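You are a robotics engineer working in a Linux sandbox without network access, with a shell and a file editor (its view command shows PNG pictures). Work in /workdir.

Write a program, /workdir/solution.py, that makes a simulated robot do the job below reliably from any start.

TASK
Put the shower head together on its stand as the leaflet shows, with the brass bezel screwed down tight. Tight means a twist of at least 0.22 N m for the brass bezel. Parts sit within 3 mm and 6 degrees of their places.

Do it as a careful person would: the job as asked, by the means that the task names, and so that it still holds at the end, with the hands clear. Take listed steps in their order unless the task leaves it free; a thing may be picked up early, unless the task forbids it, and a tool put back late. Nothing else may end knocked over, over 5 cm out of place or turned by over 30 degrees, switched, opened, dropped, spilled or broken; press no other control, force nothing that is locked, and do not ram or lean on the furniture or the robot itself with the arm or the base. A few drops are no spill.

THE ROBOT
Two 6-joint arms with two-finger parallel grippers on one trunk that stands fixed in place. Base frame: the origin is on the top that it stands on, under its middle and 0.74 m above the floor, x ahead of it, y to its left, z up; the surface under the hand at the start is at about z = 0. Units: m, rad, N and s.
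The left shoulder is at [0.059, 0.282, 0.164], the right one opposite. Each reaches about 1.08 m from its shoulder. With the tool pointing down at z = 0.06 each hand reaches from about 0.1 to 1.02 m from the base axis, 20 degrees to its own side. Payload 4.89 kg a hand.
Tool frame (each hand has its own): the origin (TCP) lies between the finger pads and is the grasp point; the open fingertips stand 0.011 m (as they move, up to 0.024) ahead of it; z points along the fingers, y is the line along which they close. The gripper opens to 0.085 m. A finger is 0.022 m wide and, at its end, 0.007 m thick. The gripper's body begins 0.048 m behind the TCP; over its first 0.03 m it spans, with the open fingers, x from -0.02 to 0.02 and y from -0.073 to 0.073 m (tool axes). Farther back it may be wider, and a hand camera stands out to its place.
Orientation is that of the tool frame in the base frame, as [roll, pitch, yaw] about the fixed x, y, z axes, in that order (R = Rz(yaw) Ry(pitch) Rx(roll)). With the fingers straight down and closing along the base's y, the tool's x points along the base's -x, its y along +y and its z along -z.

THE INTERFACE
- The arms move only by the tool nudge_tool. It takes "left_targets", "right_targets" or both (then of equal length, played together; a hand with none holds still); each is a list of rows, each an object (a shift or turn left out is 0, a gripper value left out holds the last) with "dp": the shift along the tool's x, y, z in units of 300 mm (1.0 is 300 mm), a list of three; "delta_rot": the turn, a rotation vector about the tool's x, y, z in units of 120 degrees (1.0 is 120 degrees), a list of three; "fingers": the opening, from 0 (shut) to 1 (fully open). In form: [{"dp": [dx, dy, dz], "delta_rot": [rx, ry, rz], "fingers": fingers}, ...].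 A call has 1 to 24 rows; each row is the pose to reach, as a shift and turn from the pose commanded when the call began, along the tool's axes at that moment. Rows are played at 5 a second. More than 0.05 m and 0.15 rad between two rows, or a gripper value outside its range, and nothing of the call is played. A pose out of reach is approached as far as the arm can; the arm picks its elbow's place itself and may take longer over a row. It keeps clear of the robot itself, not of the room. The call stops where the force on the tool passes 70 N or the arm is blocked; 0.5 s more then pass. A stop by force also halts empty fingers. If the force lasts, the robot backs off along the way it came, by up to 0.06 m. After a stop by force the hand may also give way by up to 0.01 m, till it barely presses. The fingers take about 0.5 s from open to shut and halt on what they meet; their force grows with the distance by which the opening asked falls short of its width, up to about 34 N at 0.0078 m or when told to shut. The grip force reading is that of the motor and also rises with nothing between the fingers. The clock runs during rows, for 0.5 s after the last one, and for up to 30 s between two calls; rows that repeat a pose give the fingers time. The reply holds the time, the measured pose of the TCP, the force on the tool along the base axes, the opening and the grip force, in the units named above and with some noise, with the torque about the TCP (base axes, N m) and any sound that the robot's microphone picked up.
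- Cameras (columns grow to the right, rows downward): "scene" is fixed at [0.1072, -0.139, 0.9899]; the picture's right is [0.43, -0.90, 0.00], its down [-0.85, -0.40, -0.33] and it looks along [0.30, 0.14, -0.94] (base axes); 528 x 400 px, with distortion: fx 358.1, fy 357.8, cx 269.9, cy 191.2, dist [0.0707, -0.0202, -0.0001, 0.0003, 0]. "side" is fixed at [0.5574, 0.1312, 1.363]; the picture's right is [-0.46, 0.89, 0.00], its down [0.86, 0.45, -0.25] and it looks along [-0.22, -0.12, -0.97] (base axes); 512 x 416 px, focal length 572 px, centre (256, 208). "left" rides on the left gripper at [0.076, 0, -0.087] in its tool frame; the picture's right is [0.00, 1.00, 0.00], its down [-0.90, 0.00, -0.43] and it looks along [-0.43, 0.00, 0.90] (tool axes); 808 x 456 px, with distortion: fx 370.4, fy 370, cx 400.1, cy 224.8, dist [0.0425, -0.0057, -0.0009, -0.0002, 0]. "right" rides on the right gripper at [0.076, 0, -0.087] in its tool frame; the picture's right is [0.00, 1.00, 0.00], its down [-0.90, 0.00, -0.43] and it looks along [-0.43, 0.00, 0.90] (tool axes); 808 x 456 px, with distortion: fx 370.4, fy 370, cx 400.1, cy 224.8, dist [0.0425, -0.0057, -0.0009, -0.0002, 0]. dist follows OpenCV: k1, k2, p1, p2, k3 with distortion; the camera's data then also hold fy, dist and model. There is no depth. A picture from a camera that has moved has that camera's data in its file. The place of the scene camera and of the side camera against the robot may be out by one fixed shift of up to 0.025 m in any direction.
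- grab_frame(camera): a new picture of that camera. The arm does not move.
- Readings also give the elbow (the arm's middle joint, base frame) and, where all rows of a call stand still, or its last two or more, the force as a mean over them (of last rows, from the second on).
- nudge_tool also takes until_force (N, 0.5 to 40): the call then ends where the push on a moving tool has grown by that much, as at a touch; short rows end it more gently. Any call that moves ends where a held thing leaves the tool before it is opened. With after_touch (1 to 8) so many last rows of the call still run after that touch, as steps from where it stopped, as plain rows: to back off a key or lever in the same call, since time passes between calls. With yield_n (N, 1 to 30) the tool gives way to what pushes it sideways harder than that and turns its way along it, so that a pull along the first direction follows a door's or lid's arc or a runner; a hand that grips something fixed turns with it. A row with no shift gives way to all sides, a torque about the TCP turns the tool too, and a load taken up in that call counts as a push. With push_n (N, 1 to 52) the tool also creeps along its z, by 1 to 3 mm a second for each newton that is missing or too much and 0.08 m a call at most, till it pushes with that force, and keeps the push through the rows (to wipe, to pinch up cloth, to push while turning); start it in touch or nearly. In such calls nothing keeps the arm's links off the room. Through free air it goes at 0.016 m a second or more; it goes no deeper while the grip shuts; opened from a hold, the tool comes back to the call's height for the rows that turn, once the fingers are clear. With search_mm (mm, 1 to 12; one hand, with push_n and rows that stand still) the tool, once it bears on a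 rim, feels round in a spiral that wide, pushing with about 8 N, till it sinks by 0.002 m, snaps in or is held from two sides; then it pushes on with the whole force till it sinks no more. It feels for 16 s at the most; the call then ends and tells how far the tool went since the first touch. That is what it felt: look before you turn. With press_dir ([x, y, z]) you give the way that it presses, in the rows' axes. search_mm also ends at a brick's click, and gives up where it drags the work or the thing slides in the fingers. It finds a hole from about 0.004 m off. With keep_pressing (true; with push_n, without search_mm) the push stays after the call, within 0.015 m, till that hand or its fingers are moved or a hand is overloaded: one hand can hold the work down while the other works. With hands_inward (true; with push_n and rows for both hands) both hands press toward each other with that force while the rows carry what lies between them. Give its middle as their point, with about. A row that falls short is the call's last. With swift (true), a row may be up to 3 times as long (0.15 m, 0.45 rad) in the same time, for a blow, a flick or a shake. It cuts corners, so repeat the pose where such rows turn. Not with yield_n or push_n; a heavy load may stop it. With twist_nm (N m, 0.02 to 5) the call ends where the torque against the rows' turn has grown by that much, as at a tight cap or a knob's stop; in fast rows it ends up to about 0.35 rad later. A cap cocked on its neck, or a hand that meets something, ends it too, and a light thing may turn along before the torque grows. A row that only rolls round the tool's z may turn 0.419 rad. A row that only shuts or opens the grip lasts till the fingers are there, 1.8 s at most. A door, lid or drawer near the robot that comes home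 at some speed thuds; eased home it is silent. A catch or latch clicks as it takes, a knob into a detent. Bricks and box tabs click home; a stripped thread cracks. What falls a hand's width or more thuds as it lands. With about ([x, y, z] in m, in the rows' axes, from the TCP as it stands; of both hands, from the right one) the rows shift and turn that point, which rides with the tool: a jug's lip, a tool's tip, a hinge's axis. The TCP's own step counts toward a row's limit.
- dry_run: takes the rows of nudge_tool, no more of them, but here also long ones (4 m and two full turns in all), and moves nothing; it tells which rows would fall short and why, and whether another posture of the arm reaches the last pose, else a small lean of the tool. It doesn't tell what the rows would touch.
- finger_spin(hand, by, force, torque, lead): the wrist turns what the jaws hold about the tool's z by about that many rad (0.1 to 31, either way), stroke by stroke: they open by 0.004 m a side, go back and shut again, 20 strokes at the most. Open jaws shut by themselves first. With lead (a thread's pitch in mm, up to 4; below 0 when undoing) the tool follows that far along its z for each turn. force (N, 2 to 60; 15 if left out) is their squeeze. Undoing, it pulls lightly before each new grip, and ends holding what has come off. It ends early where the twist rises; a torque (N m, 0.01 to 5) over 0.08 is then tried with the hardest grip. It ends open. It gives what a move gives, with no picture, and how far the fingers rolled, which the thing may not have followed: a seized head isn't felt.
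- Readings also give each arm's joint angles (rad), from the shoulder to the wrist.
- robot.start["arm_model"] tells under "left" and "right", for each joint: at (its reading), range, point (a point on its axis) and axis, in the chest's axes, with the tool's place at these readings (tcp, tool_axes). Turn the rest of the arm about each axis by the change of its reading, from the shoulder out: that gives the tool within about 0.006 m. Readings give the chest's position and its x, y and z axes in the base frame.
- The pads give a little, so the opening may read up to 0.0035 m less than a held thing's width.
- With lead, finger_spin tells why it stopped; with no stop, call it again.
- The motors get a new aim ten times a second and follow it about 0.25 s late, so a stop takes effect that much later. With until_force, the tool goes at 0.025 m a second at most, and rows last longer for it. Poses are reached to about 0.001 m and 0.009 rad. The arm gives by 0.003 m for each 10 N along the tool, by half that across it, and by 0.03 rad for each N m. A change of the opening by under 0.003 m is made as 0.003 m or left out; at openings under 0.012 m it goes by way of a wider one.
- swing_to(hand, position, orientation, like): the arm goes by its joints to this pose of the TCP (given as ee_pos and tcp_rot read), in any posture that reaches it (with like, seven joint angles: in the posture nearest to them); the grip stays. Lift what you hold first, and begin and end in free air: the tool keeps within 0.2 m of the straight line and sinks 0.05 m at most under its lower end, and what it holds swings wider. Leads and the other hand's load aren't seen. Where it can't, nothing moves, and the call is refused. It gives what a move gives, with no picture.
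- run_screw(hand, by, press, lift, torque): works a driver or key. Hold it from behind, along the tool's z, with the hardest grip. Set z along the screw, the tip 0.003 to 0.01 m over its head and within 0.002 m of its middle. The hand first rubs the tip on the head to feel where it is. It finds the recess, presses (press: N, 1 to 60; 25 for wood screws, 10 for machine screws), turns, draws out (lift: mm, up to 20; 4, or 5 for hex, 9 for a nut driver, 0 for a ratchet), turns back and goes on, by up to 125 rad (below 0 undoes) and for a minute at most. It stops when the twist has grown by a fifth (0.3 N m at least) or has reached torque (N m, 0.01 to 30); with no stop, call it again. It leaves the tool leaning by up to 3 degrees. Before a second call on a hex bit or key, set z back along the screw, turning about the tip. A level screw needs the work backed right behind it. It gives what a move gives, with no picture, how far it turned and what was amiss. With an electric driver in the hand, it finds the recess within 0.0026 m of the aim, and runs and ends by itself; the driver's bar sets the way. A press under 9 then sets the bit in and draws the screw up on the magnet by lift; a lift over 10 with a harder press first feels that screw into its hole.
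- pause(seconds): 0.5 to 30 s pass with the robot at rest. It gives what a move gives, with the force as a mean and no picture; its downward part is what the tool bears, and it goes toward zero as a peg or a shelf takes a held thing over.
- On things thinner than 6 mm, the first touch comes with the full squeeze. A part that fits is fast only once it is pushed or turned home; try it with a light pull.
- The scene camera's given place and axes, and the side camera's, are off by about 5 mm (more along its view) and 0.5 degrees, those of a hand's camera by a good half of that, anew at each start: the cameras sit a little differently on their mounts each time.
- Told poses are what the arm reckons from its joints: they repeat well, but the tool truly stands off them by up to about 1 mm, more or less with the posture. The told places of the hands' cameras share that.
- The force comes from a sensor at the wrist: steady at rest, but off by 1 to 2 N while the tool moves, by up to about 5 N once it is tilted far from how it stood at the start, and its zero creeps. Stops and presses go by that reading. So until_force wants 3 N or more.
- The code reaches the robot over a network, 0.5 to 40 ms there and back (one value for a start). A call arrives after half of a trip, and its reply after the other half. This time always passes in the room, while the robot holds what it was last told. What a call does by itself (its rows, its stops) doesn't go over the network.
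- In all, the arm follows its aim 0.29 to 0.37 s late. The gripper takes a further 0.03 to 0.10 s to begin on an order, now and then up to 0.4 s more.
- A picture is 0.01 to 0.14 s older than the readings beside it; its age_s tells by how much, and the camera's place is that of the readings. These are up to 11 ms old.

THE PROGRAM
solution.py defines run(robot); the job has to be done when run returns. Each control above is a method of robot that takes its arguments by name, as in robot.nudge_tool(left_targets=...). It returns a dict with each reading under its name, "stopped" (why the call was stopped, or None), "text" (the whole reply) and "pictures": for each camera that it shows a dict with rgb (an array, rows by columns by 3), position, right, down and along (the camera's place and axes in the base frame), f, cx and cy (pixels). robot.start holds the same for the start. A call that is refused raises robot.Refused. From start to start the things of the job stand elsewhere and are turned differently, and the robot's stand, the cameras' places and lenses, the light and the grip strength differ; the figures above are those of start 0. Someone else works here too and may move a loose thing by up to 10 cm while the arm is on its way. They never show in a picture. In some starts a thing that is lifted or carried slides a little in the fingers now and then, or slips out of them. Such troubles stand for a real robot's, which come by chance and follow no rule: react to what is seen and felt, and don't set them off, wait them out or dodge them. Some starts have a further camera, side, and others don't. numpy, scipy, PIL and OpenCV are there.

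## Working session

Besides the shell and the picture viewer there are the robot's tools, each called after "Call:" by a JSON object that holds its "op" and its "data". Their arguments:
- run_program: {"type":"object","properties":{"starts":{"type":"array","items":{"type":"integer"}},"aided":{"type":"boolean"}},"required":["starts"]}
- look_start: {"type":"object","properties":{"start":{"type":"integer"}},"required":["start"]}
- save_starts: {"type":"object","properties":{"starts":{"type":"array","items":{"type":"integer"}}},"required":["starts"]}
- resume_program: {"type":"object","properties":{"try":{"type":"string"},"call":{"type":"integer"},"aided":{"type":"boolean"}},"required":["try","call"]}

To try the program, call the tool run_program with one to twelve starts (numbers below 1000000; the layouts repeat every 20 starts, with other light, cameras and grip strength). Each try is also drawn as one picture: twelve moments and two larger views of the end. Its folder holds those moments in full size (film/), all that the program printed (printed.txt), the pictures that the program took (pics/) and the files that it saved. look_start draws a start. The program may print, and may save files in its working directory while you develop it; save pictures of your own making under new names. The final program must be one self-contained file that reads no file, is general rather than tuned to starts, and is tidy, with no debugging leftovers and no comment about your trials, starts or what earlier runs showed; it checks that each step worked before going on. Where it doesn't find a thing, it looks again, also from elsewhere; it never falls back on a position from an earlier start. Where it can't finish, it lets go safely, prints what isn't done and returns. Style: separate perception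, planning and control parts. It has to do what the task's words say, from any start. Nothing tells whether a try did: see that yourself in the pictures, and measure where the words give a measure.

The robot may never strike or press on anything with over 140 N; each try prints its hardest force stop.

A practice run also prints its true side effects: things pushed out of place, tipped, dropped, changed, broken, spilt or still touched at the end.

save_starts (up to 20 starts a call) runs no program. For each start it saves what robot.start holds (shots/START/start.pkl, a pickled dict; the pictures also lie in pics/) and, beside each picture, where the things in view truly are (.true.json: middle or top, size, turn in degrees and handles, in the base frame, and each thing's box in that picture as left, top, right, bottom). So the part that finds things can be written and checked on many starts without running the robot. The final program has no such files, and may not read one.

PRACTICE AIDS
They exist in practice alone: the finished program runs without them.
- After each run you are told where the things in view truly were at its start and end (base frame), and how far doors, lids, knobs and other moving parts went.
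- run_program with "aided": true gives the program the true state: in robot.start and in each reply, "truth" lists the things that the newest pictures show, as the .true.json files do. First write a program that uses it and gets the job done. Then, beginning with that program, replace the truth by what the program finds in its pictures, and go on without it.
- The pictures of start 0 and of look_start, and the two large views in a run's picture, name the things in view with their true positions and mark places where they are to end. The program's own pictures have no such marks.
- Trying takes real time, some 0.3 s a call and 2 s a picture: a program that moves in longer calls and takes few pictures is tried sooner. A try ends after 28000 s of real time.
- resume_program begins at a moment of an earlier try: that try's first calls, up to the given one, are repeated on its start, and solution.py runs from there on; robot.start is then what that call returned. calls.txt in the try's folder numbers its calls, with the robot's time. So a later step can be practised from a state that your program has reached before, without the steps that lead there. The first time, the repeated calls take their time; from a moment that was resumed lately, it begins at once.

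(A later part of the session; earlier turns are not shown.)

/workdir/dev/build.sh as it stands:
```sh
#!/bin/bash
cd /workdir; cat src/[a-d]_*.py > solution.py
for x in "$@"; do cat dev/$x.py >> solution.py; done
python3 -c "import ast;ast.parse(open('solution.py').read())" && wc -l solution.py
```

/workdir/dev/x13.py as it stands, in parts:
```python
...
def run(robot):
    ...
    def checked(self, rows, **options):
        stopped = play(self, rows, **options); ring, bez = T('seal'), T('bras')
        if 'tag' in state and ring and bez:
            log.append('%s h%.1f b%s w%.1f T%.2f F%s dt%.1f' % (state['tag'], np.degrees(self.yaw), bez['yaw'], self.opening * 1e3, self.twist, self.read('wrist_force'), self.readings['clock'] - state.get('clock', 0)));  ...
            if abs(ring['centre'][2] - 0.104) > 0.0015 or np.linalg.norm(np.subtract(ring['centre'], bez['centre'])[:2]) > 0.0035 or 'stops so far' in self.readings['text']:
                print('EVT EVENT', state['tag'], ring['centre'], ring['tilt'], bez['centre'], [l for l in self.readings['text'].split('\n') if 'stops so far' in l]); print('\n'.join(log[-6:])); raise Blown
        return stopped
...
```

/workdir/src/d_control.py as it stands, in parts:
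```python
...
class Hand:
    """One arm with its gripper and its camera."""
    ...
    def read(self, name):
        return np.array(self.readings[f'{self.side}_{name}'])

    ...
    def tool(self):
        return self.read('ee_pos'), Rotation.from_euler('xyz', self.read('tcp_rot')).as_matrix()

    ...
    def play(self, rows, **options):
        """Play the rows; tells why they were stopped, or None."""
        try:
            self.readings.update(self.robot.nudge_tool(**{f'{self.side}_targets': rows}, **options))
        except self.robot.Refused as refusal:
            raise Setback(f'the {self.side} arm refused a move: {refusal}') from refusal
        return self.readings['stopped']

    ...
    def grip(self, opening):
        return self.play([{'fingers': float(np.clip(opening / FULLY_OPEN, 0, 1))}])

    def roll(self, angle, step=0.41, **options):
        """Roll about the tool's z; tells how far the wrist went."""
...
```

```bash
cd /workdir; for f in $(ls -d runs/053*); do echo == $f; grep "CYC\|BLOWN" $f/printed.txt | cut -c1-150 | (head -2; tail -2); done; ls runs/053_start124 runs/050_start226 | head -20; python3 - <<'E'
import glob,json
for f in glob.glob('/workdir/runs/060_start243/film/*')+glob.glob('/workdir/runs/060_start243/pics/*')[-4:]: print(f)
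E
```

```text
== runs/053_start120
CYC 0 hard yaws -93.0 -69.0 -91.0 -93.0 w 59.6 59.6 T [0.37] linger 0.05 sd [0.19 0.23 0.05] ring [0.335, -0.035, 0.104] real 594
CYC 1 high yaws -93.0 -72.0 -87.0 -87.0 w 54.8 54.8 T [0.01, -0.03, 0.0, -0.04] linger -0.04 sd [0.02 0.02 0.  ] ring [0.335, -0.035, 0.104] real 728
== runs/053_start121
CYC 0 hard yaws 132.0 152.0 134.0 132.0 w 59.6 59.2 T [0.39] linger 0.1 sd [0.28 0.29 0.13] ring [0.334, 0.015, 0.104] real 569
CYC 1 hard yaws 132.0 156.0 134.0 132.0 w 59.2 58.4 T [0.27, 0.45] linger 0.25 sd [0.35 0.08 0.11] ring [0.334, 0.015, 0.104] real 678
== runs/053_start122
CYC 0 base yaws -88.0 -68.0 -88.0 -88.0 w 59.5 58.2 T [0.44] linger 0.26 sd [0.09 0.08 0.08] ring [0.335, -0.036, 0.104] real 586
CYC 1 hard yaws -88.0 -64.0 -87.0 -89.0 w 59.5 59.5 T [0.32, 0.49] linger 0.11 sd [0.29 0.28 0.08] ring [0.335, -0.036, 0.104] real 698
== runs/053_start123
CYC 0 base yaws 152.0 172.0 153.0 152.0 w 59.7 58.4 T [0.22, 0.12, 0.1, 0.39] linger 0.05 sd [0.02 0.03 0.06] ring [0.285, 0.014, 0.104] real 615
CYC 1 high yaws 152.0 154.0 152.0 151.0 w 58.7 58.7 T [0.48] linger 0.27 sd [0.18 0.13 0.12] ring [0.285, 0.015, 0.104] real 704
== runs/053_start124
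CYC 0 high yaws 119.0 117.0 116.0 111.0 w 59.2 59.5 T [0.35, 0.27, 0.3, 0.18] linger 0.02 sd [0.02 0.01 0.07] ring [0.338, -0.003, 0.1] real 605
CYC 1 hard yaws 110.0 109.0 108.0 105.0 w 58.9 58.2 T [1.03] linger 0.18 sd [0.07 0.09 0.4 ] ring [0.337, -0.005, 0.099] real 696
== runs/053_start125
CYC 0 base yaws 97.0 121.0 99.0 97.0 w 59.6 59.6 T [0.44] linger -0.07 sd [0.29 0.02 0.15] ring [0.339, -0.032, 0.077] real 585
CYC 1 hard yaws 97.0 121.0 99.0 98.0 w 58.8 58.4 T [0.38] linger -0.03 sd [0.43 0.23 0.19] ring [0.339, -0.032, 0.077] real 684
== runs/053_start126
CYC 0 hard yaws 161.0 -175.0 163.0 161.0 w 59.6 59.6 T [0.46] linger 0.15 sd [0.32 0.13 0.11] ring [0.335, 0.015, 0.104] real 660
CYC 1 high yaws 161.0 -169.0 166.0 165.0 w 55.9 55.7 T [0.0, -0.01, 0.01, 0.04] linger 0.04 sd [0.01 0.02 0.01] ring [0.335, 0.015, 0.104] real 842
== runs/053_start127
CYC 0 high yaws -101.0 -81.0 -100.0 -101.0 w 58.9 58.9 T [0.44] linger 0.27 sd [0.18 0.13 0.05] ring [0.335, 0.015, 0.104] real 599
CYC 1 base yaws -101.0 -77.0 -99.0 -101.0 w 59.3 59.3 T [0.4] linger 0.19 sd [0.17 0.14 0.03] ring [0.335, 0.015, 0.104] real 692
== runs/053_start128
CYC 0 base yaws 7.0 31.0 10.0 8.0 w 59.3 58.5 T [0.41] linger 0.31 sd [0.19 0.04 0.06] ring [0.336, -0.036, 0.104] real 901
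CYC 1 base yaws 8.0 25.0 8.0 7.0 w 59.3 58.5 T [0.31, 0.25, 0.15, 0.15] linger 0.03 sd [0.15 0.28 0.05] ring [0.336, -0.036, 0.104] real 1012
== runs/053_start129
CYC 0 high yaws 180.0 -156.0 180.0 180.0 w 58.8 59.2 T [0.45] linger 0.35 sd [0.03 0.16 0.07] ring [0.335, -0.085, 0.104] real 598
CYC 1 base yaws 180.0 -156.0 180.0 180.0 w 58.4 58.8 T [0.47] linger 0.3 sd [0.13 0.14 0.04] ring [0.335, -0.085, 0.104] real 709
== runs/053_start130
CYC 0 base yaws -17.0 19.0 -18.0 -18.0 w 59.2 59.2 T [0.5] linger 0.24 sd [0.09 0.16 0.09] ring [0.285, 0.064, 0.104] real 610
CYC 1 base yaws -18.0 0.0 -15.0 -19.0 w 58.4 58.8 T [0.27, 0.59] linger 0.3 sd [0.08 0.05 0.06] ring [0.284, 0.064, 0.104] real 707
== runs/053_start131
CYC 0 high yaws -95.0 -75.0 -93.0 -95.0 w 59.3 59.3 T [0.48] linger 0.3 sd [0.24 0.08 0.09] ring [0.234, -0.085, 0.104] real 653
CYC 1 hard yaws -95.0 -71.0 -93.0 -94.0 w 59.5 59.5 T [0.37] linger -0.07 sd [0.25 0.02 0.12] ring [0.234, -0.085, 0.104] real 749
runs/050_start226:
calls.txt
film
film.png
m_v011_approach_fil_1.pkl
m_v012_carry_fil_2.pkl
m_v012_carry_sta_3.pkl
m_v014_views_round_foo_4.pkl
m_v017_approach_swi_5.pkl
m_v018_carry_sta_7.pkl
m_v018_carry_swi_6.pkl
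m_v020_views_round_foo_8.pkl
m_v023_approach_noz_9.pkl
m_v024_carry_noz_10.pkl
m_v024_carry_sta_11.pkl
m_v026_views_round_foo_12.pkl
m_v029_approach_hol_14.pkl
m_v029_approach_sea_13.pkl
m_v030_carry_sea_15.pkl
m_v030_carry_sta_16.pkl
/workdir/runs/060_start243/film/02_45s.png
/workdir/runs/060_start243/film/06_143s.png
/workdir/runs/060_start243/film/03_66s.png
/workdir/runs/060_start243/film/11_380s.png
/workdir/runs/060_start243/film/08_218s.png
/workdir/runs/060_start243/film/05_112s.png
/workdir/runs/060_start243/film/00_0s.png
/workdir/runs/060_start243/film/09_274s.png
/workdir/runs/060_start243/film/01_27s.png
/workdir/runs/060_start243/film/10_320s.png
/workdir/runs/060_start243/film/04_93s.png
/workdir/runs/060_start243/film/07_172s.png
/workdir/runs/060_start243/pics/305_right.png
/workdir/runs/060_start243/pics/000_right.json
/workdir/runs/060_start243/pics/000_side.png
/workdir/runs/060_start243/pics/212_right.png
```

```bash
cd /workdir; cat dev/var.sh dev/x11.py; tail -12 runs/062_start137/calls.txt; tail -8 runs/062_start132/calls.txt; tail -8 runs/062_start135/calls.txt; tail -8 runs/062_start138/calls.txt; grep -v '^$' runs/058_start124/printed.txt | cut -c1-250 | head -30
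```

```text
#!/bin/bash
cd /workdir; dev/build.sh x11 >/dev/null; python3 - "$1" >> solution.py <<'P'
import sys; print('VARIANT =', repr(sys.argv[1].replace('\\n','\n')))
P

def run(robot):
    import time
    np.set_printoptions(precision=2, suppress=True, linewidth=220)
    H = Hand(robot, 'right'); t0 = time.time()
    def show(tag):
        T = {t['name'][:4]: t for t in H.readings.get('truth') or []}
        print(tag, '%.1f' % H.readings['clock'], 'yaw %.1f' % np.degrees(H.yaw), 'z %.1f' % (H.tool[0][2] * 1e3), H.read('wrist_force'), 'Tz', H.twist, 'w %.1f' % (H.opening * 1e3), [(T[k]['centre'], T[k]['tilt'], T[k]['yaw']) for k in ('seal', 'bras') if k in T], 'real %.0f' % (time.time() - t0), flush=True)
    show('start')
    exec(VARIANT)
    H.grip(0.069); show('g')
148 200.9 s nudge_tool
149 202.1 s nudge_tool
150 205.5 s nudge_tool
151 206.6 s nudge_tool
152 209.0 s nudge_tool
153 210.4 s nudge_tool
154 211.8 s nudge_tool
155 213.3 s nudge_tool
156 214.7 s nudge_tool
157 216.1 s nudge_tool
158 217.1 s nudge_tool
159 218.2 s nudge_tool
199 277.5 s nudge_tool
200 278.4 s nudge_tool
201 279.9 s nudge_tool
202 282.4 s nudge_tool
203 283.2 s nudge_tool
204 284.1 s nudge_tool
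205 285.0 s nudge_tool
206 285.9 s nudge_tool
310 420.1 s nudge_tool
311 420.9 s nudge_tool
312 422.6 s nudge_tool
313 425.1 s nudge_tool
314 426.0 s nudge_tool
315 426.8 s nudge_tool
316 427.7 s nudge_tool
317 429.0 s nudge_tool
199 280.9 s nudge_tool
200 281.8 s nudge_tool
201 282.6 s nudge_tool
202 283.7 s nudge_tool
203 284.8 s nudge_tool
204 285.6 s nudge_tool
205 287.4 s nudge_tool
206 288.8 s nudge_tool
start 219.8 yaw 166.2 z 131.0 [ 0.9 -3.3  1. ] Tz 0.04 w 58.9 [([0.335, 0.014, 0.104], 0, -92.0), ([0.335, 0.015, 0.113], 0, 130.0)] real 0
0 -0.07 122.0 58.2 | 1 0.04 122.0 58.2 | 2 -0.16 122.0 58.2 | 3 -0.22 122.0 58.2 | 4 -0.14 123.0 58.2 | 5 -0.02 122.0 58.2 | 6 -0.13 122.0 58.2 | 7 -0.2 121.0 58.2 | 8 -0.06 121.0 58.2 | 9 -0.21 122.0 58.2 | 10 -0.04 122.0 58.2 | 11 -0.03 122.0 58.2 
g 345.7 yaw 156.8 z 135.2 [-0.4  0.2  0.4] Tz 0.04 w 69.1 [([0.373, 0.08, 0.11], 13, -11.0), ([0.38, 0.079, 0.115], 4, -154.0)] real 957
```

```bash
cd /workdir; dev/var.sh "
def samp(tag, n=6):
    out = []
    for _ in range(n):
        H.readings.update(robot.pause(seconds=0.5)); out.append(np.r_[H.read('wrist_force'), H.read('wrist_torque')])
    show(tag); print(np.array(out)); print(np.degrees(yaw_and_tilt(H.tool[1])[1]), H.tool[0]*1e3)
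samp('free')
print(H.readings['text'])
H.roll(np.radians(7), step=0.031); samp('a')
H.roll(np.radians(3), step=0.031); samp('b')
H.roll(np.radians(3), step=0.031); samp('c')
H.roll(np.radians(3), step=0.031); samp('d')
H.grip(0.069); samp('open')
"
```

```text
(no output)
```

Call:
{"op": "resume_program", "data": {"try": "062_start137", "call": 156, "aided": true}}

```text
start 137: the program crashed; ended at 215 s after 0 calls; force stops 0; side effects: sh bezel is still touched; picture: runs/063_start137/film.png
truly, at the start (base frame, m): filter screen middle [0.233, 0.171, 0.019], turned 115.0 degrees; swirl insert middle [0.361, 0.111, 0.018], turned 131.0 degrees; nozzle plate middle [0.485, 0.072, 0.018], turned 178.0 degrees; sealing ring middle [0.315, -0.24, 0.021], turned -90.0 degrees; brass bezel middle [0.495, -0.069, 0.018], turned 176.0 degrees; shower head leaflet middle [0.656, -0.072, 0.133], turned -94.0 degrees
truly, at the end (base frame, m): filter screen middle [0.233, 0.171, 0.019], turned 115.0 degrees; swirl insert middle [0.361, 0.111, 0.018], turned 131.0 degrees; nozzle plate middle [0.335, -0.036, 0.119], turned 180.0 degrees; sealing ring middle [0.335, -0.035, 0.104], turned -85.0 degrees; brass bezel middle [0.335, -0.035, 0.113], turned 177.0 degrees; shower head shell middle [0.335, -0.035, 0.062], turned -90.0 degrees; shower head board middle [0.37, -0.035, 0.011], turned -90.0 degrees; shower head leaflet middle [0.656, -0.072, 0.133], turned -94.0 degrees
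start 214.7 yaw -23.5 z 129.7 [2.9 1.8 2. ] Tz 0.03 w 59.5 [([0.335, -0.035, 0.104], 0, -85.0), ([0.335, -0.035, 0.113], 0, 177.0)] real 0
Traceback (most recent call last):
  File "solution.py", line 1268, in run
    exec(VARIANT)
    ~~~~^^^^^^^^^
  File "<string>", line 7, in <module>
  File "<string>", line 5, in samp
NameError: name 'H' is not defined
```

```bash
cd /workdir; sed -i 's/    exec(VARIANT)/    exec(VARIANT, {**globals(), **locals()})/' dev/x11.py; sed -i "s/for k in ('seal', 'bras') if k in T/for k in ('seal', 'bras', 'nozz') if k in T/" dev/x11.py; dev/var.sh "
def samp(tag, n=6):
    out = []
    for _ in range(n):
        H.readings.update(robot.pause(seconds=0.5)); out.append(np.r_[H.read('wrist_force'), H.read('wrist_torque')])
    show(tag); print(np.array(out)); print(np.degrees(yaw_and_tilt(H.tool[1])[1]), H.tool[0]*1e3)
samp('free')
print(H.readings['truth'])
H.roll(np.radians(7), step=0.031); samp('a')
H.roll(np.radians(3), step=0.031); samp('b')
H.roll(np.radians(3), step=0.031); samp('c')
H.roll(np.radians(3), step=0.031); samp('d')
H.grip(0.069); samp('open')
"; tail -3 solution.py | cut -c1-200
```

```text
    exec(VARIANT, {**globals(), **locals()})
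    H.grip(0.069); show('g')
VARIANT = "\ndef samp(tag, n=6):\n    out = []\n    for _ in range(n):\n        H.readings.update(robot.pause(seconds=0.5)); out.append(np.r_[H.read('wrist_force'), H.read('wrist_torque')])\n    show(
```

Call:
{"op": "resume_program", "data": {"try": "062_start137", "call": 156, "aided": true}}

```text
start 137: the program ran to its end; ended at 258 s after 42 calls; force stops 1, the hardest at 148 N; side effects: none; picture: runs/064_start137/film.png
truly, at the start (base frame, m): filter screen middle [0.233, 0.171, 0.019], turned 115.0 degrees; swirl insert middle [0.361, 0.111, 0.018], turned 131.0 degrees; nozzle plate middle [0.485, 0.072, 0.018], turned 178.0 degrees; sealing ring middle [0.315, -0.24, 0.021], turned -90.0 degrees; brass bezel middle [0.495, -0.069, 0.018], turned 176.0 degrees; shower head leaflet middle [0.656, -0.072, 0.133], turned -94.0 degrees
truly, at the end (base frame, m): filter screen middle [0.234, 0.163, 0.019], turned 115.0 degrees; swirl insert middle [0.362, 0.105, 0.018], turned 132.0 degrees; nozzle plate middle [0.376, -0.045, 0.12], turned 140.0 degrees; sealing ring middle [0.373, -0.038, 0.11], turned -137.0 degrees; brass bezel middle [0.373, -0.049, 0.117], turned 127.0 degrees; shower head shell middle [0.374, -0.047, 0.062], turned -121.0 degrees; shower head board middle [0.37, -0.051, 0.011], turned -90.0 degrees; shower head leaflet middle [0.656, -0.072, 0.133], turned -94.0 degrees
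193, 0.265], 'yaw': -94.0, 'tilt': 0, 'foot_top_z': [0.0, 0.265]}]
a 228.1 yaw -30.5 z 129.2 [1.7 1.2 4.8] Tz 0.0 w 59.5 [([0.335, -0.035, 0.104], 0, -85.0), ([0.335, -0.035, 0.113], 0, 171.0), ([0.335, -0.036, 0.118], 0, 180.0)] real 78
[[ 1.6   1.4   4.1   0.15 -0.19  0.12]
 [ 1.5   1.2   4.7   0.01 -0.08  0.09]
 [ 2.9   2.7   2.5  -0.14 -0.01  0.09]
 [ 3.    2.6   0.8   0.18 -0.26  0.11]
 [ 1.5   1.3   3.6   0.18 -0.2   0.03]
 [ 1.7   1.2   4.8  -0.06  0.04  0.  ]]
[-0.08  0.05] [334.5 -35.5 129.2]
b 235.4 yaw -34.3 z 122.3 [-7.  -9.7 -3.3] Tz -0.11 w 56.0 [([0.346, -0.05, 0.114], 4, -106.0), ([0.351, -0.059, 0.119], 14, 159.0), ([0.351, -0.058, 0.123], 20, 175.0)] real 125
[[  0.5    0.3    2.5    0.07  -0.12   0.31]
 [  0.5    0.8    2.9   -0.13  -0.01   0.28]
 [  0.1    0.4    2.2    0.12  -0.2    0.19]
 [ -0.4    0.1    3.9   -0.2    0.1    0.14]
 [ -2.1  -10.2  -21.9    1.14  -0.51  -0.1 ]
 [ -7.    -9.7   -3.3   -0.01  -0.09  -0.11]]
[0.82 2.49] [328.2 -35.8 122.3]
c 242.4 yaw -34.3 z 123.0 [-4.1  0.4 -0.7] Tz 0.06 w 54.2 [([0.373, -0.038, 0.109], 13, -137.0), ([0.373, -0.049, 0.117], 6, 127.0), ([0.375, -0.045, 0.12], 32, 140.0)] real 161
[[-3.1   1.9  -1.7  -0.04  0.02  0.09]
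 [-3.7   1.3  -1.7   0.   -0.01  0.08]
 [-3.5   0.8  -1.4   0.03  0.01  0.08]
 [-3.9   0.8  -0.9  -0.02 -0.03  0.07]
 [-3.7   0.4  -0.6   0.01  0.02  0.07]
 [-4.1   0.4  -0.7  -0.04 -0.05  0.06]]
[0.92 2.63] [326.7 -34.9 123. ]
d 249.4 yaw -37.3 z 123.3 [-6.6  1.6  1.5] Tz 0.14 w 54.2 [([0.373, -0.038, 0.11], 12, -136.0), ([0.373, -0.049, 0.117], 6, 127.0), ([0.376, -0.045, 0.12], 32, 140.0)] real 201
[[-6.    2.2   0.6   0.1  -0.01  0.16]
 [-6.6   2.3   0.6   0.06 -0.09  0.16]
 [-6.7   1.9   0.7   0.1  -0.08  0.16]
 [-6.7   1.4   1.1   0.13 -0.09  0.15]
 [-6.6   1.5   1.2   0.11 -0.07  0.15]
 [-6.6   1.6   1.5   0.08 -0.09  0.14]]
[0.92 2.68] [325.9 -34.  123.3]
open 256.9 yaw -37.2 z 123.3 [-0.3 -0.1 -0.2] Tz 0.0 w 69.6 [([0.373, -0.038, 0.11], 13, -137.0), ([0.373, -0.049, 0.117], 6, 127.0), ([0.376, -0.045, 0.12], 32, 140.0)] real 213
[[-0.5   0.1  -0.3  -0.02 -0.07  0.01]
 [-0.7   0.    0.   -0.01 -0.1   0.  ]
 [ 0.   -0.2  -0.2   0.01  0.    0.  ]
 [-0.5   0.   -0.3   0.   -0.08  0.  ]
 [-0.4  -0.4  -0.2   0.05 -0.06  0.  ]
 [-0.3  -0.1  -0.2   0.01 -0.05  0.  ]]
[0.92 2.68] [325.9 -34.  123.3]
g 257.7 yaw -37.2 z 123.3 [-0.4 -0.1 -0.3] Tz 0.0 w 69.6 [([0.373, -0.038, 0.11], 13, -137.0), ([0.373, -0.049, 0.117], 6, 127.0), ([0.376, -0.045, 0.12], 32, 140.0)] real 214
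```

```bash
cd /workdir; head -10 runs/064_start137/printed.txt | cut -c1-1500
```

```text
start 214.7 yaw -23.5 z 129.7 [2.9 1.8 2. ] Tz 0.03 w 59.5 [([0.335, -0.035, 0.104], 0, -85.0), ([0.335, -0.035, 0.113], 0, 177.0), ([0.335, -0.036, 0.119], 0, 180.0)] real 0
free 220.7 yaw -23.6 z 129.5 [2.  1.  4.5] Tz -0.04 w 59.5 [([0.335, -0.035, 0.104], 0, -85.0), ([0.335, -0.035, 0.113], 0, 177.0), ([0.335, -0.036, 0.119], 0, 180.0)] real 33
[[ 2.5   1.7   3.5  -0.16  0.08 -0.04]
 [ 1.7   0.9   4.5   0.03 -0.01 -0.01]
 [ 1.9   0.9   2.9   0.24 -0.15  0.02]
 [ 1.7   0.8   3.5   0.24 -0.15  0.01]
 [ 2.1   1.2   3.2   0.18 -0.09  0.02]
 [ 2.    1.    4.5  -0.1   0.06 -0.04]]
[0.23 0.02] [334.6 -35.5 129.5]
[{'name': 'filter screen', 'centre': [0.233, 0.171, 0.019], 'size': [0.044, 0.044, 0.017], 'yaw': 115.0, 'tilt': 0, 'foot_top_z': [0.01, 0.027]}, {'name': 'swirl insert', 'centre': [0.361, 0.111, 0.018], 'size': [0.044, 0.044, 0.016], 'yaw': 131.0, 'tilt': 0, 'foot_top_z': [0.01, 0.026]}, {'name': 'nozzle plate', 'centre': [0.335, -0.036, 0.119], 'size': [0.051, 0.051, 0.015], 'yaw': 180.0, 'tilt': 0, 'foot_top_z': [0.111, 0.126]}, {'name': 'sealing ring', 'centre': [0.335, -0.035, 0.104], 'size': [0.059, 0.059, 0.004], 'yaw': -85.0, 'tilt': 0, 'foot_top_z': [0.102, 0.106]}, {'name': 'brass bezel', 'centre': [0.335, -0.035, 0.113], 'size': [0.06, 0.06, 0.015], 'yaw': 177.0, 'tilt': 0, 'foot_top_z': [0.106, 0.121]}, {'name': 'shower head shell', 'centre': [0.335, -0.035, 0.062], 'size': [0.14, 0.14, 0.104], 'yaw': -90.0, 'tilt': 0, 'foot_top_z': [0.01, 0.114]}, {'name': 'shower head board', 'centre': [0.37, -0.035, 0.011], 'size': [0.56, 0.3, 0.021], 'yaw': -90.0, 'tilt': 0, 'foot_top_z': [0.0, 0.021]}, {'name': 'shower head leaflet', 'centre': [0.656, -0.072, 0.133], 'size':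 [0.42, 0.193, 0.265], 'yaw': -94.0, 'tilt': 0, 'foot_top_z': [0.0, 0.265]}]
```

```bash
cd /workdir; cat > dev/x11.py <<'E'

class Blown(Exception): pass
def run(robot):
    import time
    np.set_printoptions(precision=2, suppress=True, linewidth=220)
    H = Hand(robot, 'right'); t0 = time.time()
    def T(k): return next((t for t in H.readings.get('truth') or [] if t['name'][:4] == k), None)
    home = {k: T(k) for k in ('seal', 'bras')}
    def show(tag):
        print(tag, '%.1f' % H.readings['clock'], 'yaw %.1f' % np.degrees(H.yaw), 'z %.1f' % (H.tool[0][2] * 1e3), H.read('wrist_force'), H.read('wrist_torque'), 'w %.1f' % (H.opening * 1e3), 'b', T('bras') and T('bras')['yaw'], 'real %.0f' % (time.time() - t0), flush=True); check()
    def check():
        if 'stops so far' in H.readings['text'] or any(T(k) and home[k] and (np.linalg.norm(np.subtract(T(k)['centre'], home[k]['centre'])) > 0.0025 or T(k)['tilt'] > 2) for k in home):
            print('EVENT at %.1f' % H.readings['clock'], [(T(k)['centre'], T(k)['tilt'], T(k)['yaw']) for k in ('seal', 'bras', 'nozz') if T(k)]); raise Blown
    def linger(n, rows=8, **options):
        out = []
        try:
            for _ in range(n):
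                H.play([{}] * rows, **options); out.append(np.r_[H.read('wrist_force'), H.read('wrist_torque')]); check()
        finally:
            print('linger', len(out), 'mean', np.mean(out, 0), 'sd', np.std(out, 0), 'Tz', np.array(out)[:, 5])
        show('after')
    def deg(a, step=0.031, **o):
        H.roll(np.radians(a), step=step, **o); show('roll %g' % a)
    try:
        show('start'); exec(VARIANT, {**globals(), **locals()}); H.grip(0.069); show('g')
    except Blown: pass
E
dev/var.sh "H.grip(0.051); show('hard'); deg(20, 0.12); linger(12)"
```

```text
(no output)
```

Call:
{"op": "resume_program", "data": {"try": "062_start137", "call": 156, "aided": true}}

```text
start 137: the program ran to its end; ended at 222 s after 4 calls; force stops 1, the hardest at 316 N; side effects: none; picture: runs/065_start137/film.png
truly, at the start (base frame, m): filter screen middle [0.233, 0.171, 0.019], turned 115.0 degrees; swirl insert middle [0.361, 0.111, 0.018], turned 131.0 degrees; nozzle plate middle [0.485, 0.072, 0.018], turned 178.0 degrees; sealing ring middle [0.315, -0.24, 0.021], turned -90.0 degrees; brass bezel middle [0.495, -0.069, 0.018], turned 176.0 degrees; shower head leaflet middle [0.656, -0.072, 0.133], turned -94.0 degrees
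truly, at the end (base frame, m): filter screen middle [0.238, 0.162, 0.019], turned 116.0 degrees; swirl insert middle [0.365, 0.108, 0.018], turned 127.0 degrees; nozzle plate middle [0.355, -0.081, 0.121], turned 98.0 degrees; sealing ring middle [0.356, -0.077, 0.115], turned 176.0 degrees; brass bezel middle [0.355, -0.083, 0.116], turned 75.0 degrees; shower head shell middle [0.355, -0.083, 0.062], turned 164.0 degrees; shower head board middle [0.376, -0.055, 0.011], turned -91.0 degrees; shower head leaflet middle [0.656, -0.072, 0.133], turned -94.0 degrees
start 214.7 yaw -23.5 z 129.7 [2.9 1.8 2. ] [ 0.12 -0.09  0.03] w 59.5 b 177.0 real 0
hard 216.1 yaw -23.6 z 129.7 [1.5 0.7 4.4] [ 0.24 -0.12  0.  ] w 59.5 b 177.0 real 8
roll 20 217.3 yaw -42.8 z 129.3 [-0.3  1.   3.4] [-0.01 -0.03  0.38] w 59.2 b 165.0 real 17
EVENT at 222.2 [([0.356, -0.077, 0.115], 0, 176.0), ([0.355, -0.083, 0.116], 3, 75.0), ([0.355, -0.081, 0.121], 3, 98.0)]
linger 2 mean [-0.5   0.55  0.7   0.14 -0.17  0.04] sd [0.4  0.15 1.1  0.2  0.13 0.05] Tz [ 0.09 -0.01]
```

```bash
cd /workdir; dev/var.sh "deg(14, 0.12); H.grip(0.069); show('open'); linger(14)"
```

```text
(no output)
```

Call:
{"op": "resume_program", "data": {"try": "062_start137", "call": 156, "aided": true}}

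```text
start 137: the program ran to its end; ended at 250 s after 17 calls; force stops 0; side effects: none; picture: runs/066_start137/film.png
truly, at the start (base frame, m): filter screen middle [0.233, 0.171, 0.019], turned 115.0 degrees; swirl insert middle [0.361, 0.111, 0.018], turned 131.0 degrees; nozzle plate middle [0.485, 0.072, 0.018], turned 178.0 degrees; sealing ring middle [0.315, -0.24, 0.021], turned -90.0 degrees; brass bezel middle [0.495, -0.069, 0.018], turned 176.0 degrees; shower head leaflet middle [0.656, -0.072, 0.133], turned -94.0 degrees
truly, at the end (base frame, m): filter screen middle [0.233, 0.171, 0.019], turned 115.0 degrees; swirl insert middle [0.361, 0.111, 0.018], turned 131.0 degrees; nozzle plate middle [0.335, -0.036, 0.118], turned 180.0 degrees; sealing ring middle [0.335, -0.035, 0.104], turned -85.0 degrees; brass bezel middle [0.335, -0.035, 0.113], turned 167.0 degrees; shower head shell middle [0.335, -0.035, 0.062], turned -90.0 degrees; shower head board middle [0.37, -0.035, 0.011], turned -90.0 degrees; shower head leaflet middle [0.656, -0.072, 0.133], turned -94.0 degrees
start 214.7 yaw -23.5 z 129.7 [2.9 1.8 2. ] [ 0.12 -0.09  0.03] w 59.5 b 177.0 real 0
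roll 14 215.9 yaw -36.9 z 129.6 [1.3 3.3 2.1] [ 0.03 -0.05  0.31] w 59.5 b 167.0 real 8
open 217.8 yaw -36.9 z 129.5 [-0.4 -0.2 -0.2] [ 0.03 -0.07  0.  ] w 69.3 b 167.0 real 17
linger 14 mean [-0.35 -0.03 -0.13 -0.01 -0.06  0.01] sd [0.11 0.15 0.14 0.02 0.01 0.  ] Tz [0.01 0.01 0.   0.01 0.01 0.   0.01 0.01 0.01 0.   0.   0.   0.   0.01]
after 248.9 yaw -36.9 z 129.5 [-0.6 -0.3  0. ] [ 0.03 -0.1   0.01] w 69.3 b 167.0 real 49
g 249.7 yaw -36.9 z 129.5 [-0.6  0.2 -0.1] [-0.03 -0.09  0.01] w 69.3 b 167.0 real 49
```

```bash
cd /workdir; dev/var.sh "
import time
def lin(tag, **o):
    t = time.time(); c = H.readings['clock']; out = []
    for _ in range(7):
        H.play([{}], **o); out.append(np.r_[H.read('wrist_force'), H.read('wrist_torque')]); check()
    print(tag, 'mean', np.mean(out, 0), 'sd', np.std(out, 0), 'w %.1f' % (H.opening * 1e3), 'gf', H.read('gripper_force'), 'slow %.1f' % ((time.time() - t) / (H.readings['clock'] - c)), 'b', T('bras')['yaw'], flush=True)
H.roll(-0.5, step=0.1); lin('base')
H.shift(-0.003 * UP); lin('push'); H.shift(-0.003 * UP); lin('push2')
H.shift(0.007 * UP); lin('neutral'); H.shift(0.002 * UP); lin('pull'); H.shift(0.001 * UP); lin('pull2')
stand = np.array([0.335, -0.035])
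def regrip(yaw, tip, opening):
    H.grip(0.069); pose = over(stand, tip + tip_ahead(0.059), yaw); H.move(pose); H.settle(pose); H.grip(opening)
y = H.yaw
regrip(y, 0.1115, 0.0585); lin('light-vertex')
regrip(y + 0.196, 0.1115, 0.0575); lin('light-flat')
regrip(y + 0.196, 0.1115, 0.055); lin('flat')
regrip(y + 0.196, 0.1115, 0.050); lin('hard-flat')
regrip(y + 0.196, 0.1075, 0.055); lin('low-flat')
regrip(y + 0.196, 0.1145, 0.055); lin('high-flat')
H.shift(np.array([0.003, 0, 0])); lin('side-x'); H.shift(np.array([-0.003, 0.003, 0])); lin('side-y')
"
```

```text
(no output)
```

Call:
{"op": "resume_program", "data": {"try": "062_start137", "call": 156, "aided": true}}

```text
start 137: the program ran to its end; ended at 333 s after 135 calls; force stops 0; side effects: none; picture: runs/067_start137/film.png
truly, at the start (base frame, m): filter screen middle [0.233, 0.171, 0.019], turned 115.0 degrees; swirl insert middle [0.361, 0.111, 0.018], turned 131.0 degrees; nozzle plate middle [0.485, 0.072, 0.018], turned 178.0 degrees; sealing ring middle [0.315, -0.24, 0.021], turned -90.0 degrees; brass bezel middle [0.495, -0.069, 0.018], turned 176.0 degrees; shower head leaflet middle [0.656, -0.072, 0.133], turned -94.0 degrees
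truly, at the end (base frame, m): filter screen middle [0.233, 0.171, 0.019], turned 115.0 degrees; swirl insert middle [0.361, 0.111, 0.018], turned 131.0 degrees; nozzle plate middle [0.335, -0.035, 0.119], turned 178.0 degrees; sealing ring middle [0.334, -0.035, 0.104], turned -96.0 degrees; brass bezel middle [0.335, -0.035, 0.113], turned -164.0 degrees; shower head shell middle [0.335, -0.035, 0.062], turned -90.0 degrees; shower head board middle [0.37, -0.035, 0.011], turned -90.0 degrees; shower head leaflet middle [0.656, -0.072, 0.133], turned -94.0 degrees
start 214.7 yaw -23.5 z 129.7 [2.9 1.8 2. ] [ 0.12 -0.09  0.03] w 59.5 b 177.0 real 0
base mean [ 2.17  2.01  2.9  -0.02 -0.05 -0.01] sd [0.42 0.8  0.9  0.15 0.04 0.03] w 59.2 gf 19.6 slow 6.2 b -160.0
push mean [-0.7  -0.99  8.51 -0.01 -0.04  0.03] sd [0.08 0.11 0.1  0.01 0.01 0.  ] w 58.8 gf 18.9 slow 7.1 b -161.0
push2 mean [-1.46 -0.94 11.29 -0.15 -0.06  0.03] sd [0.19 0.2  0.22 0.02 0.03 0.01] w 58.4 gf 18.1 slow 7.4 b -164.0
neutral mean [ 0.13  0.64 -2.87 -0.06 -0.08  0.01] sd [0.63 0.83 1.12 0.2  0.07 0.03] w 58.4 gf 17.8 slow 7.0 b -164.0
pull mean [ 0.34  0.77 -9.67 -0.04 -0.05  0.01] sd [0.18 0.45 0.43 0.08 0.05 0.03] w 58.4 gf 17.6 slow 7.0 b -164.0
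pull2 mean [  0.34   0.71 -13.2   -0.04  -0.08   0.02] sd [0.24 0.25 0.19 0.04 0.02 0.02] w 58.4 gf 17.3 slow 7.8 b -164.0
light-vertex mean [-0.33 -0.9  -0.29 -0.06 -0.07  0.01] sd [0.1  0.14 0.16 0.02 0.01 0.  ] w 59.2 gf 0.6 slow 5.1 b -164.0
light-flat mean [-0.27 -0.1   0.01 -0.01 -0.06  0.  ] sd [0.25 0.62 0.24 0.2  0.08 0.03] w 59.5 gf 17.0 slow 5.6 b -164.0
flat mean [-1.13 -0.07  2.87 -0.05 -0.13  0.01] sd [0.35 0.84 0.9  0.18 0.06 0.03] w 59.5 gf 20.9 slow 5.4 b -164.0
hard-flat mean [-0.37 -0.1   0.29  0.08 -0.04  0.  ] sd [0.32 1.6  0.77 0.39 0.12 0.03] w 59.5 gf 31.6 slow 6.1 b -164.0
low-flat mean [-0.16  0.46  0.86 -0.14 -0.06  0.01] sd [0.31 0.85 0.5  0.26 0.08 0.03] w 59.5 gf 21.4 slow 6.2 b -164.0
high-flat mean [-0.16 -0.57  3.69  0.05  0.03  0.01] sd [0.18 0.73 0.85 0.24 0.08 0.03] w 59.5 gf 20.4 slow 6.2 b -164.0
side-x mean [-6.57 -1.49  4.89 -0.08  0.09  0.02] sd [0.23 0.63 0.8  0.11 0.04 0.03] w 59.5 gf 20.8 slow 6.0 b -164.0
side-y mean [  1.94 -10.36   4.7    0.01   0.05   0.01] sd [0.23 0.8  0.63 0.18 0.08 0.03] w 59.5 gf 20.5 slow 6.1 b -164.0
g 333.1 yaw 16.4 z 135.0 [0.3 0.4 0.2] [-0.06  0.04  0.01] w 68.9 b -164.0 real 638
```

```bash
cd /workdir; dev/var.sh "H.shift(-0.003 * UP); show('push'); deg(5); deg(3); deg(3); deg(3); linger(14); print(T('seal'))"
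```

```text
(no output)
```

Call:
{"op": "resume_program", "data": {"try": "062_start137", "call": 156, "aided": true}}

```text
start 137: the program ran to its end; ended at 248 s after 18 calls; force stops 1, the hardest at 8154 N; side effects: none; picture: runs/068_start137/film.png
truly, at the start (base frame, m): filter screen middle [0.233, 0.171, 0.019], turned 115.0 degrees; swirl insert middle [0.361, 0.111, 0.018], turned 131.0 degrees; nozzle plate middle [0.485, 0.072, 0.018], turned 178.0 degrees; sealing ring middle [0.315, -0.24, 0.021], turned -90.0 degrees; brass bezel middle [0.495, -0.069, 0.018], turned 176.0 degrees; shower head leaflet middle [0.656, -0.072, 0.133], turned -94.0 degrees
truly, at the end (base frame, m): filter screen middle [0.216, 0.166, 0.019], turned 116.0 degrees; swirl insert middle [0.35, 0.109, 0.018], turned 132.0 degrees; nozzle plate middle [0.545, -0.027, 0.115], turned -89.0 degrees; sealing ring middle [0.542, -0.036, 0.134], turned -88.0 degrees; brass bezel middle [0.545, -0.028, 0.11], turned -105.0 degrees
start 214.7 yaw -23.5 z 129.7 [2.9 1.8 2. ] [ 0.12 -0.09  0.03] w 59.5 b 177.0 real 0
push 215.7 yaw -23.6 z 129.6 [1.7 0.7 9.9] [-0.01  0.04  0.  ] w 59.5 b 177.0 real 6
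roll 5 216.9 yaw -28.3 z 129.2 [1.1 1.  9.9] [-0.05 -0.05  0.11] w 59.5 b 173.0 real 12
roll 3 218.0 yaw -31.1 z 128.9 [1.3 1.  7.8] [ 0.05 -0.07  0.2 ] w 59.5 b 170.0 real 19
roll 3 219.0 yaw -33.9 z 128.4 [1.3 1.2 7.1] [ 0.06 -0.13  0.27] w 59.5 b 169.0 real 25
roll 3 220.0 yaw -37.0 z 127.7 [-1.5  2.3  4.8] [-0.04 -0.1   0.23] w 59.5 b 169.0 real 30
EVENT at 247.8 [([0.542, -0.036, 0.134], 88, -88.0), ([0.545, -0.028, 0.11], 7, -105.0), ([0.545, -0.027, 0.115], 7, -89.0)]
linger 13 mean [-0.45  2.92  3.41 -0.08 -0.02 -0.07] sd [2.78 0.91 1.77 0.14 0.13 0.25] Tz [ 0.19  0.04  0.02  0.03 -0.06  0.   -0.05  0.02  0.   -0.08 -0.07 -0.06 -0.91]
```

```bash
cd /workdir; dev/var.sh "H.grip(0.050); H.play([{}] * 5, push_n=12); show('push'); deg(6, push_n=12); deg(4, push_n=12); deg(4, push_n=12); deg(3, push_n=12); linger(16, push_n=12); print(T('seal'))"
```

```text
(no output)
```

Call:
{"op": "resume_program", "data": {"try": "062_start137", "call": 156, "aided": true}}

```text
start 137: the program ran to its end; ended at 260 s after 23 calls; force stops 0; side effects: none; picture: runs/069_start137/film.png
truly, at the start (base frame, m): filter screen middle [0.233, 0.171, 0.019], turned 115.0 degrees; swirl insert middle [0.361, 0.111, 0.018], turned 131.0 degrees; nozzle plate middle [0.485, 0.072, 0.018], turned 178.0 degrees; sealing ring middle [0.315, -0.24, 0.021], turned -90.0 degrees; brass bezel middle [0.495, -0.069, 0.018], turned 176.0 degrees; shower head leaflet middle [0.656, -0.072, 0.133], turned -94.0 degrees
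truly, at the end (base frame, m): filter screen middle [0.233, 0.171, 0.019], turned 115.0 degrees; swirl insert middle [0.361, 0.111, 0.018], turned 131.0 degrees; nozzle plate middle [0.335, -0.036, 0.118], turned 180.0 degrees; sealing ring middle [0.335, -0.035, 0.104], turned -85.0 degrees; brass bezel middle [0.335, -0.035, 0.113], turned 167.0 degrees; shower head shell middle [0.335, -0.035, 0.062], turned -90.0 degrees; shower head board middle [0.37, -0.035, 0.011], turned -90.0 degrees; shower head leaflet middle [0.656, -0.072, 0.133], turned -94.0 degrees
start 214.7 yaw -23.5 z 129.7 [2.9 1.8 2. ] [ 0.12 -0.09  0.03] w 59.5 b 177.0 real 0
push 217.8 yaw -23.6 z 129.6 [ 0.6 -0.3 12.6] [ 0.11 -0.1   0.03] w 59.5 b 177.0 real 16
roll 6 219.2 yaw -29.3 z 129.5 [0.6 0.6 9.8] [ 0.11 -0.22  0.14] w 59.5 b 172.0 real 24
roll 4 220.4 yaw -33.1 z 129.4 [ 0.4 -0.2 12.6] [ 0.06 -0.14  0.35] w 59.5 b 168.0 real 32
roll 4 221.6 yaw -36.7 z 128.6 [1.1 0.8 9.1] [-0.01 -0.1   0.45] w 59.5 b 167.0 real 40
roll 3 222.6 yaw -40.0 z 127.4 [ 1.   0.8 10.6] [ 0.01 -0.02  0.31] w 59.2 b 167.0 real 47
linger 16 mean [-0.42 -0.14 12.34 -0.05  0.01 -0.02] sd [1.54 1.29 1.62 0.07 0.07 0.1 ] Tz [ 0.21  0.15  0.1   0.02  0.    0.   -0.02 -0.02 -0.08 -0.09 -0.1  -0.08 -0.08 -0.13 -0.09 -0.12]
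after 258.2 yaw -40.9 z 125.9 [-0.2  0.  13.7] [-0.06  0.05 -0.12] w 59.2 b 167.0 real 272
{'name': 'sealing ring', 'centre': [0.335, -0.035, 0.104], 'size': [0.059, 0.059, 0.004], 'yaw': -85.0, 'tilt': 0, 'foot_top_z': [0.102, 0.106]}
g 260.1 yaw -41.0 z 125.9 [0.  0.  0.6] [-0.02 -0.02  0.  ] w 69.6 b 167.0 real 280
```

```bash
cd /workdir; dev/var.sh "
H.play([{'delta_rot': [2 / 120, 0, 0]}], about=[0, 0, 0.0135]); show('tilt'); linger(6, 1)
deg(6); deg(4); deg(4); deg(3); linger(26); print(T('seal'))"
```

```text
(no output)
```

Call:
{"op": "resume_program", "data": {"try": "062_start137", "call": 156, "aided": true}}

```text
start 137: the program ran to its end; ended at 284 s after 38 calls; force stops 0; side effects: none; picture: runs/070_start137/film.png
truly, at the start (base frame, m): filter screen middle [0.233, 0.171, 0.019], turned 115.0 degrees; swirl insert middle [0.361, 0.111, 0.018], turned 131.0 degrees; nozzle plate middle [0.485, 0.072, 0.018], turned 178.0 degrees; sealing ring middle [0.315, -0.24, 0.021], turned -90.0 degrees; brass bezel middle [0.495, -0.069, 0.018], turned 176.0 degrees; shower head leaflet middle [0.656, -0.072, 0.133], turned -94.0 degrees
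truly, at the end (base frame, m): filter screen middle [0.233, 0.171, 0.019], turned 115.0 degrees; swirl insert middle [0.361, 0.111, 0.018], turned 131.0 degrees; nozzle plate middle [0.335, -0.036, 0.118], turned 180.0 degrees; sealing ring middle [0.335, -0.036, 0.104], turned -86.0 degrees; brass bezel middle [0.335, -0.035, 0.113], turned 168.0 degrees; shower head shell middle [0.335, -0.035, 0.062], turned -90.0 degrees; shower head board middle [0.37, -0.035, 0.011], turned -90.0 degrees; shower head leaflet middle [0.656, -0.072, 0.133], turned -94.0 degrees
start 214.7 yaw -23.5 z 129.7 [2.9 1.8 2. ] [ 0.12 -0.09  0.03] w 59.5 b 177.0 real 0
tilt 215.5 yaw -23.5 z 129.5 [1.1 1.2 0.8] [ 0.47 -0.33  0.02] w 59.5 b 177.0 real 5
linger 6 mean [ 1.28  1.32  0.85  0.44 -0.31  0.02] sd [0.15 0.2  0.05 0.03 0.03 0.01] Tz [0.04 0.03 0.02 0.01 0.02 0.01]
after 220.4 yaw -23.6 z 129.5 [1.2 1.5 0.9] [ 0.42 -0.32  0.01] w 59.5 b 177.0 real 35
roll 6 221.9 yaw -29.4 z 129.5 [1.8 2.  2. ] [ 0.17 -0.2   0.14] w 59.5 b 172.0 real 43
roll 4 223.2 yaw -33.2 z 129.4 [0.9 0.4 2.3] [ 0.12 -0.17  0.24] w 59.5 b 168.0 real 53
roll 4 224.4 yaw -37.1 z 129.2 [0.3 0.2 2.4] [ 0.16 -0.13  0.27] w 59.5 b 168.0 real 60
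roll 3 225.4 yaw -39.9 z 129.2 [0.4 0.  0.4] [ 0.05 -0.06  0.23] w 59.5 b 168.0 real 66
linger 26 mean [-0.63  0.07  0.55  0.04 -0.12 -0.09] sd [0.89 0.89 0.98 0.18 0.14 0.05] Tz [ 0.07 -0.06 -0.04 -0.11 -0.05 -0.12 -0.06 -0.12 -0.07 -0.08 -0.15 -0.08 -0.14 -0.1  -0.11 -0.15 -0.07 -0.13 -0.08 -0.11 -0.12 -0.09 -0.15 -0.07 -0.15 -0.1 ]
after 283.2 yaw -40.5 z 129.2 [ 0.5  1.1 -0.2] [-0.21  0.07 -0.1 ] w 59.2 b 168.0 real 396
{'name': 'sealing ring', 'centre': [0.335, -0.036, 0.104], 'size': [0.059, 0.059, 0.004], 'yaw': -86.0, 'tilt': 0, 'foot_top_z': [0.102, 0.106]}
g 284.2 yaw -40.5 z 128.9 [-1.  -0.2  0.3] [ 0.03 -0.15  0.01] w 68.9 b 168.0 real 399
```

```bash
cd /workdir; dev/var.sh "
def fast(step, n, tw):
    rows = [{'delta_rot': [0, 0, float(step * k / np.radians(120))]} for k in range(1, n + 1)] + [{'fingers': 0.069 / 0.085}]
    try: H.play(rows, twist_nm=tw, after_touch=1)
    except Setback as s: print(s); H.play(rows[:-1], twist_nm=tw)
    show('fast'); print([l[:300] for l in H.readings['text'].split('\\\\n') if not l.startswith(('left', 'right_', 'chest'))][:6])
fast(0.2, 6, 0.35)
"; tail -1 solution.py | cut -c 400-700
```

```text
est'))][:6])\nfast(0.2, 6, 0.35)\n"
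```

```bash
cd /workdir; dev/var.sh "
def fast(step, n, tw):
    rows = [{'delta_rot': [0, 0, float(step * k / np.radians(120))]} for k in range(1, n + 1)] + [{'fingers': 0.069 / 0.085}]
    try: H.play(rows, twist_nm=tw, after_touch=1)
    except Setback as s: print(s); H.play(rows[:-1], twist_nm=tw)
    show('fast'); print([l[:300] for l in H.readings['text'].splitlines() if not l.startswith(('left', 'right_', 'chest'))][:6])
fast(0.2, 6, 0.35)
"
```

```text
(no output)
```

Call:
{"op": "resume_program", "data": {"try": "062_start137", "call": 156, "aided": true}}

```text
start 137: the program ran to its end; ended at 217 s after 3 calls; force stops 0; side effects: none; picture: runs/071_start137/film.png
truly, at the start (base frame, m): filter screen middle [0.233, 0.171, 0.019], turned 115.0 degrees; swirl insert middle [0.361, 0.111, 0.018], turned 131.0 degrees; nozzle plate middle [0.485, 0.072, 0.018], turned 178.0 degrees; sealing ring middle [0.315, -0.24, 0.021], turned -90.0 degrees; brass bezel middle [0.495, -0.069, 0.018], turned 176.0 degrees; shower head leaflet middle [0.656, -0.072, 0.133], turned -94.0 degrees
truly, at the end (base frame, m): filter screen middle [0.233, 0.171, 0.019], turned 115.0 degrees; swirl insert middle [0.361, 0.111, 0.018], turned 131.0 degrees; nozzle plate middle [0.335, -0.036, 0.118], turned 180.0 degrees; sealing ring middle [0.335, -0.035, 0.104], turned -85.0 degrees; brass bezel middle [0.335, -0.035, 0.113], turned 164.0 degrees; shower head shell middle [0.335, -0.035, 0.062], turned -90.0 degrees; shower head board middle [0.37, -0.035, 0.011], turned -90.0 degrees; shower head leaflet middle [0.656, -0.072, 0.133], turned -94.0 degrees
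start 214.7 yaw -23.5 z 129.7 [2.9 1.8 2. ] [ 0.12 -0.09  0.03] w 59.5 b 177.0 real 0
the right arm refused a move: after_touch goes with until_force, without reach_with, and is less than the rows
fast 216.0 yaw -52.4 z 128.8 [0.3 0.  0.4] [ 0.03 -0.06 -0.12] w 58.8 b 164.0 real 7
['clock: 216.0', "right joints allow a turn about the tool's z of: [1.396, -4.538]", 'stopped in row 4 (right hand): the torque grew by the amount asked; the commanded pose is now the measured one']
g 217.1 yaw -51.8 z 128.8 [-0.6 -0.3  0.4] [ 0.03 -0.09  0.  ] w 69.6 b 164.0 real 9
```

```bash
cd /workdir; dev/var.sh "
def fast(step, n, tw):
    rows = [{'delta_rot': [0, 0, float(step * k / np.radians(120))]} for k in range(1, n + 1)] + [{'fingers': 0.069 / 0.085}]
    try: H.play(rows, twist_nm=tw, after_touch=1, until_force=40)
    except Setback as s: print(s); H.play(rows[:-1], twist_nm=tw)
    show('fast'); print([l[:300] for l in H.readings['text'].splitlines() if not l.startswith(('left', 'right_', 'chest'))][:6])
fast(0.2, 6, 0.35)
"
```

```text
(no output)
```

Call:
{"op": "resume_program", "data": {"try": "062_start137", "call": 156, "aided": true}}

```text
start 137: the program ran to its end; ended at 217 s after 3 calls; force stops 0; side effects: none; picture: runs/072_start137/film.png
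truly, at the start (base frame, m): filter screen middle [0.233, 0.171, 0.019], turned 115.0 degrees; swirl insert middle [0.361, 0.111, 0.018], turned 131.0 degrees; nozzle plate middle [0.485, 0.072, 0.018], turned 178.0 degrees; sealing ring middle [0.315, -0.24, 0.021], turned -90.0 degrees; brass bezel middle [0.495, -0.069, 0.018], turned 176.0 degrees; shower head leaflet middle [0.656, -0.072, 0.133], turned -94.0 degrees
truly, at the end (base frame, m): filter screen middle [0.233, 0.171, 0.019], turned 115.0 degrees; swirl insert middle [0.361, 0.111, 0.018], turned 131.0 degrees; nozzle plate middle [0.335, -0.036, 0.118], turned 180.0 degrees; sealing ring middle [0.335, -0.035, 0.104], turned -85.0 degrees; brass bezel middle [0.335, -0.035, 0.113], turned 164.0 degrees; shower head shell middle [0.335, -0.035, 0.062], turned -90.0 degrees; shower head board middle [0.37, -0.035, 0.011], turned -90.0 degrees; shower head leaflet middle [0.656, -0.072, 0.133], turned -94.0 degrees
start 214.7 yaw -23.5 z 129.7 [2.9 1.8 2. ] [ 0.12 -0.09  0.03] w 59.5 b 177.0 real 0
the right arm refused a move: row 7 steps farther than a row can; nothing moved
fast 216.0 yaw -52.4 z 128.8 [0.3 0.  0.4] [ 0.03 -0.06 -0.12] w 58.8 b 164.0 real 7
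['clock: 216.0', "right joints allow a turn about the tool's z of: [1.396, -4.538]", 'stopped in row 4 (right hand): the torque grew by the amount asked; the commanded pose is now the measured one']
g 217.1 yaw -51.8 z 128.8 [-0.6 -0.3  0.4] [ 0.03 -0.09  0.  ] w 69.6 b 164.0 real 9
```

```bash
cd /workdir; dev/var.sh "
def fast(step, n, tw):
    rows = [{'delta_rot': [0, 0, float(step * k / np.radians(120))]} for k in range(1, n + 1)]; rows.append({**rows[-1], 'fingers': 0.069 / 0.085})
    try: H.play(rows, twist_nm=tw, after_touch=1, until_force=40)
    except Setback as s: print(s); H.play(rows[:-1], twist_nm=tw)
    show('fast'); print([l[:300] for l in H.readings['text'].splitlines() if not l.startswith(('left', 'right_', 'chest'))][:6])
fast(0.2, 6, 0.35)
"
```

```text
(no output)
```

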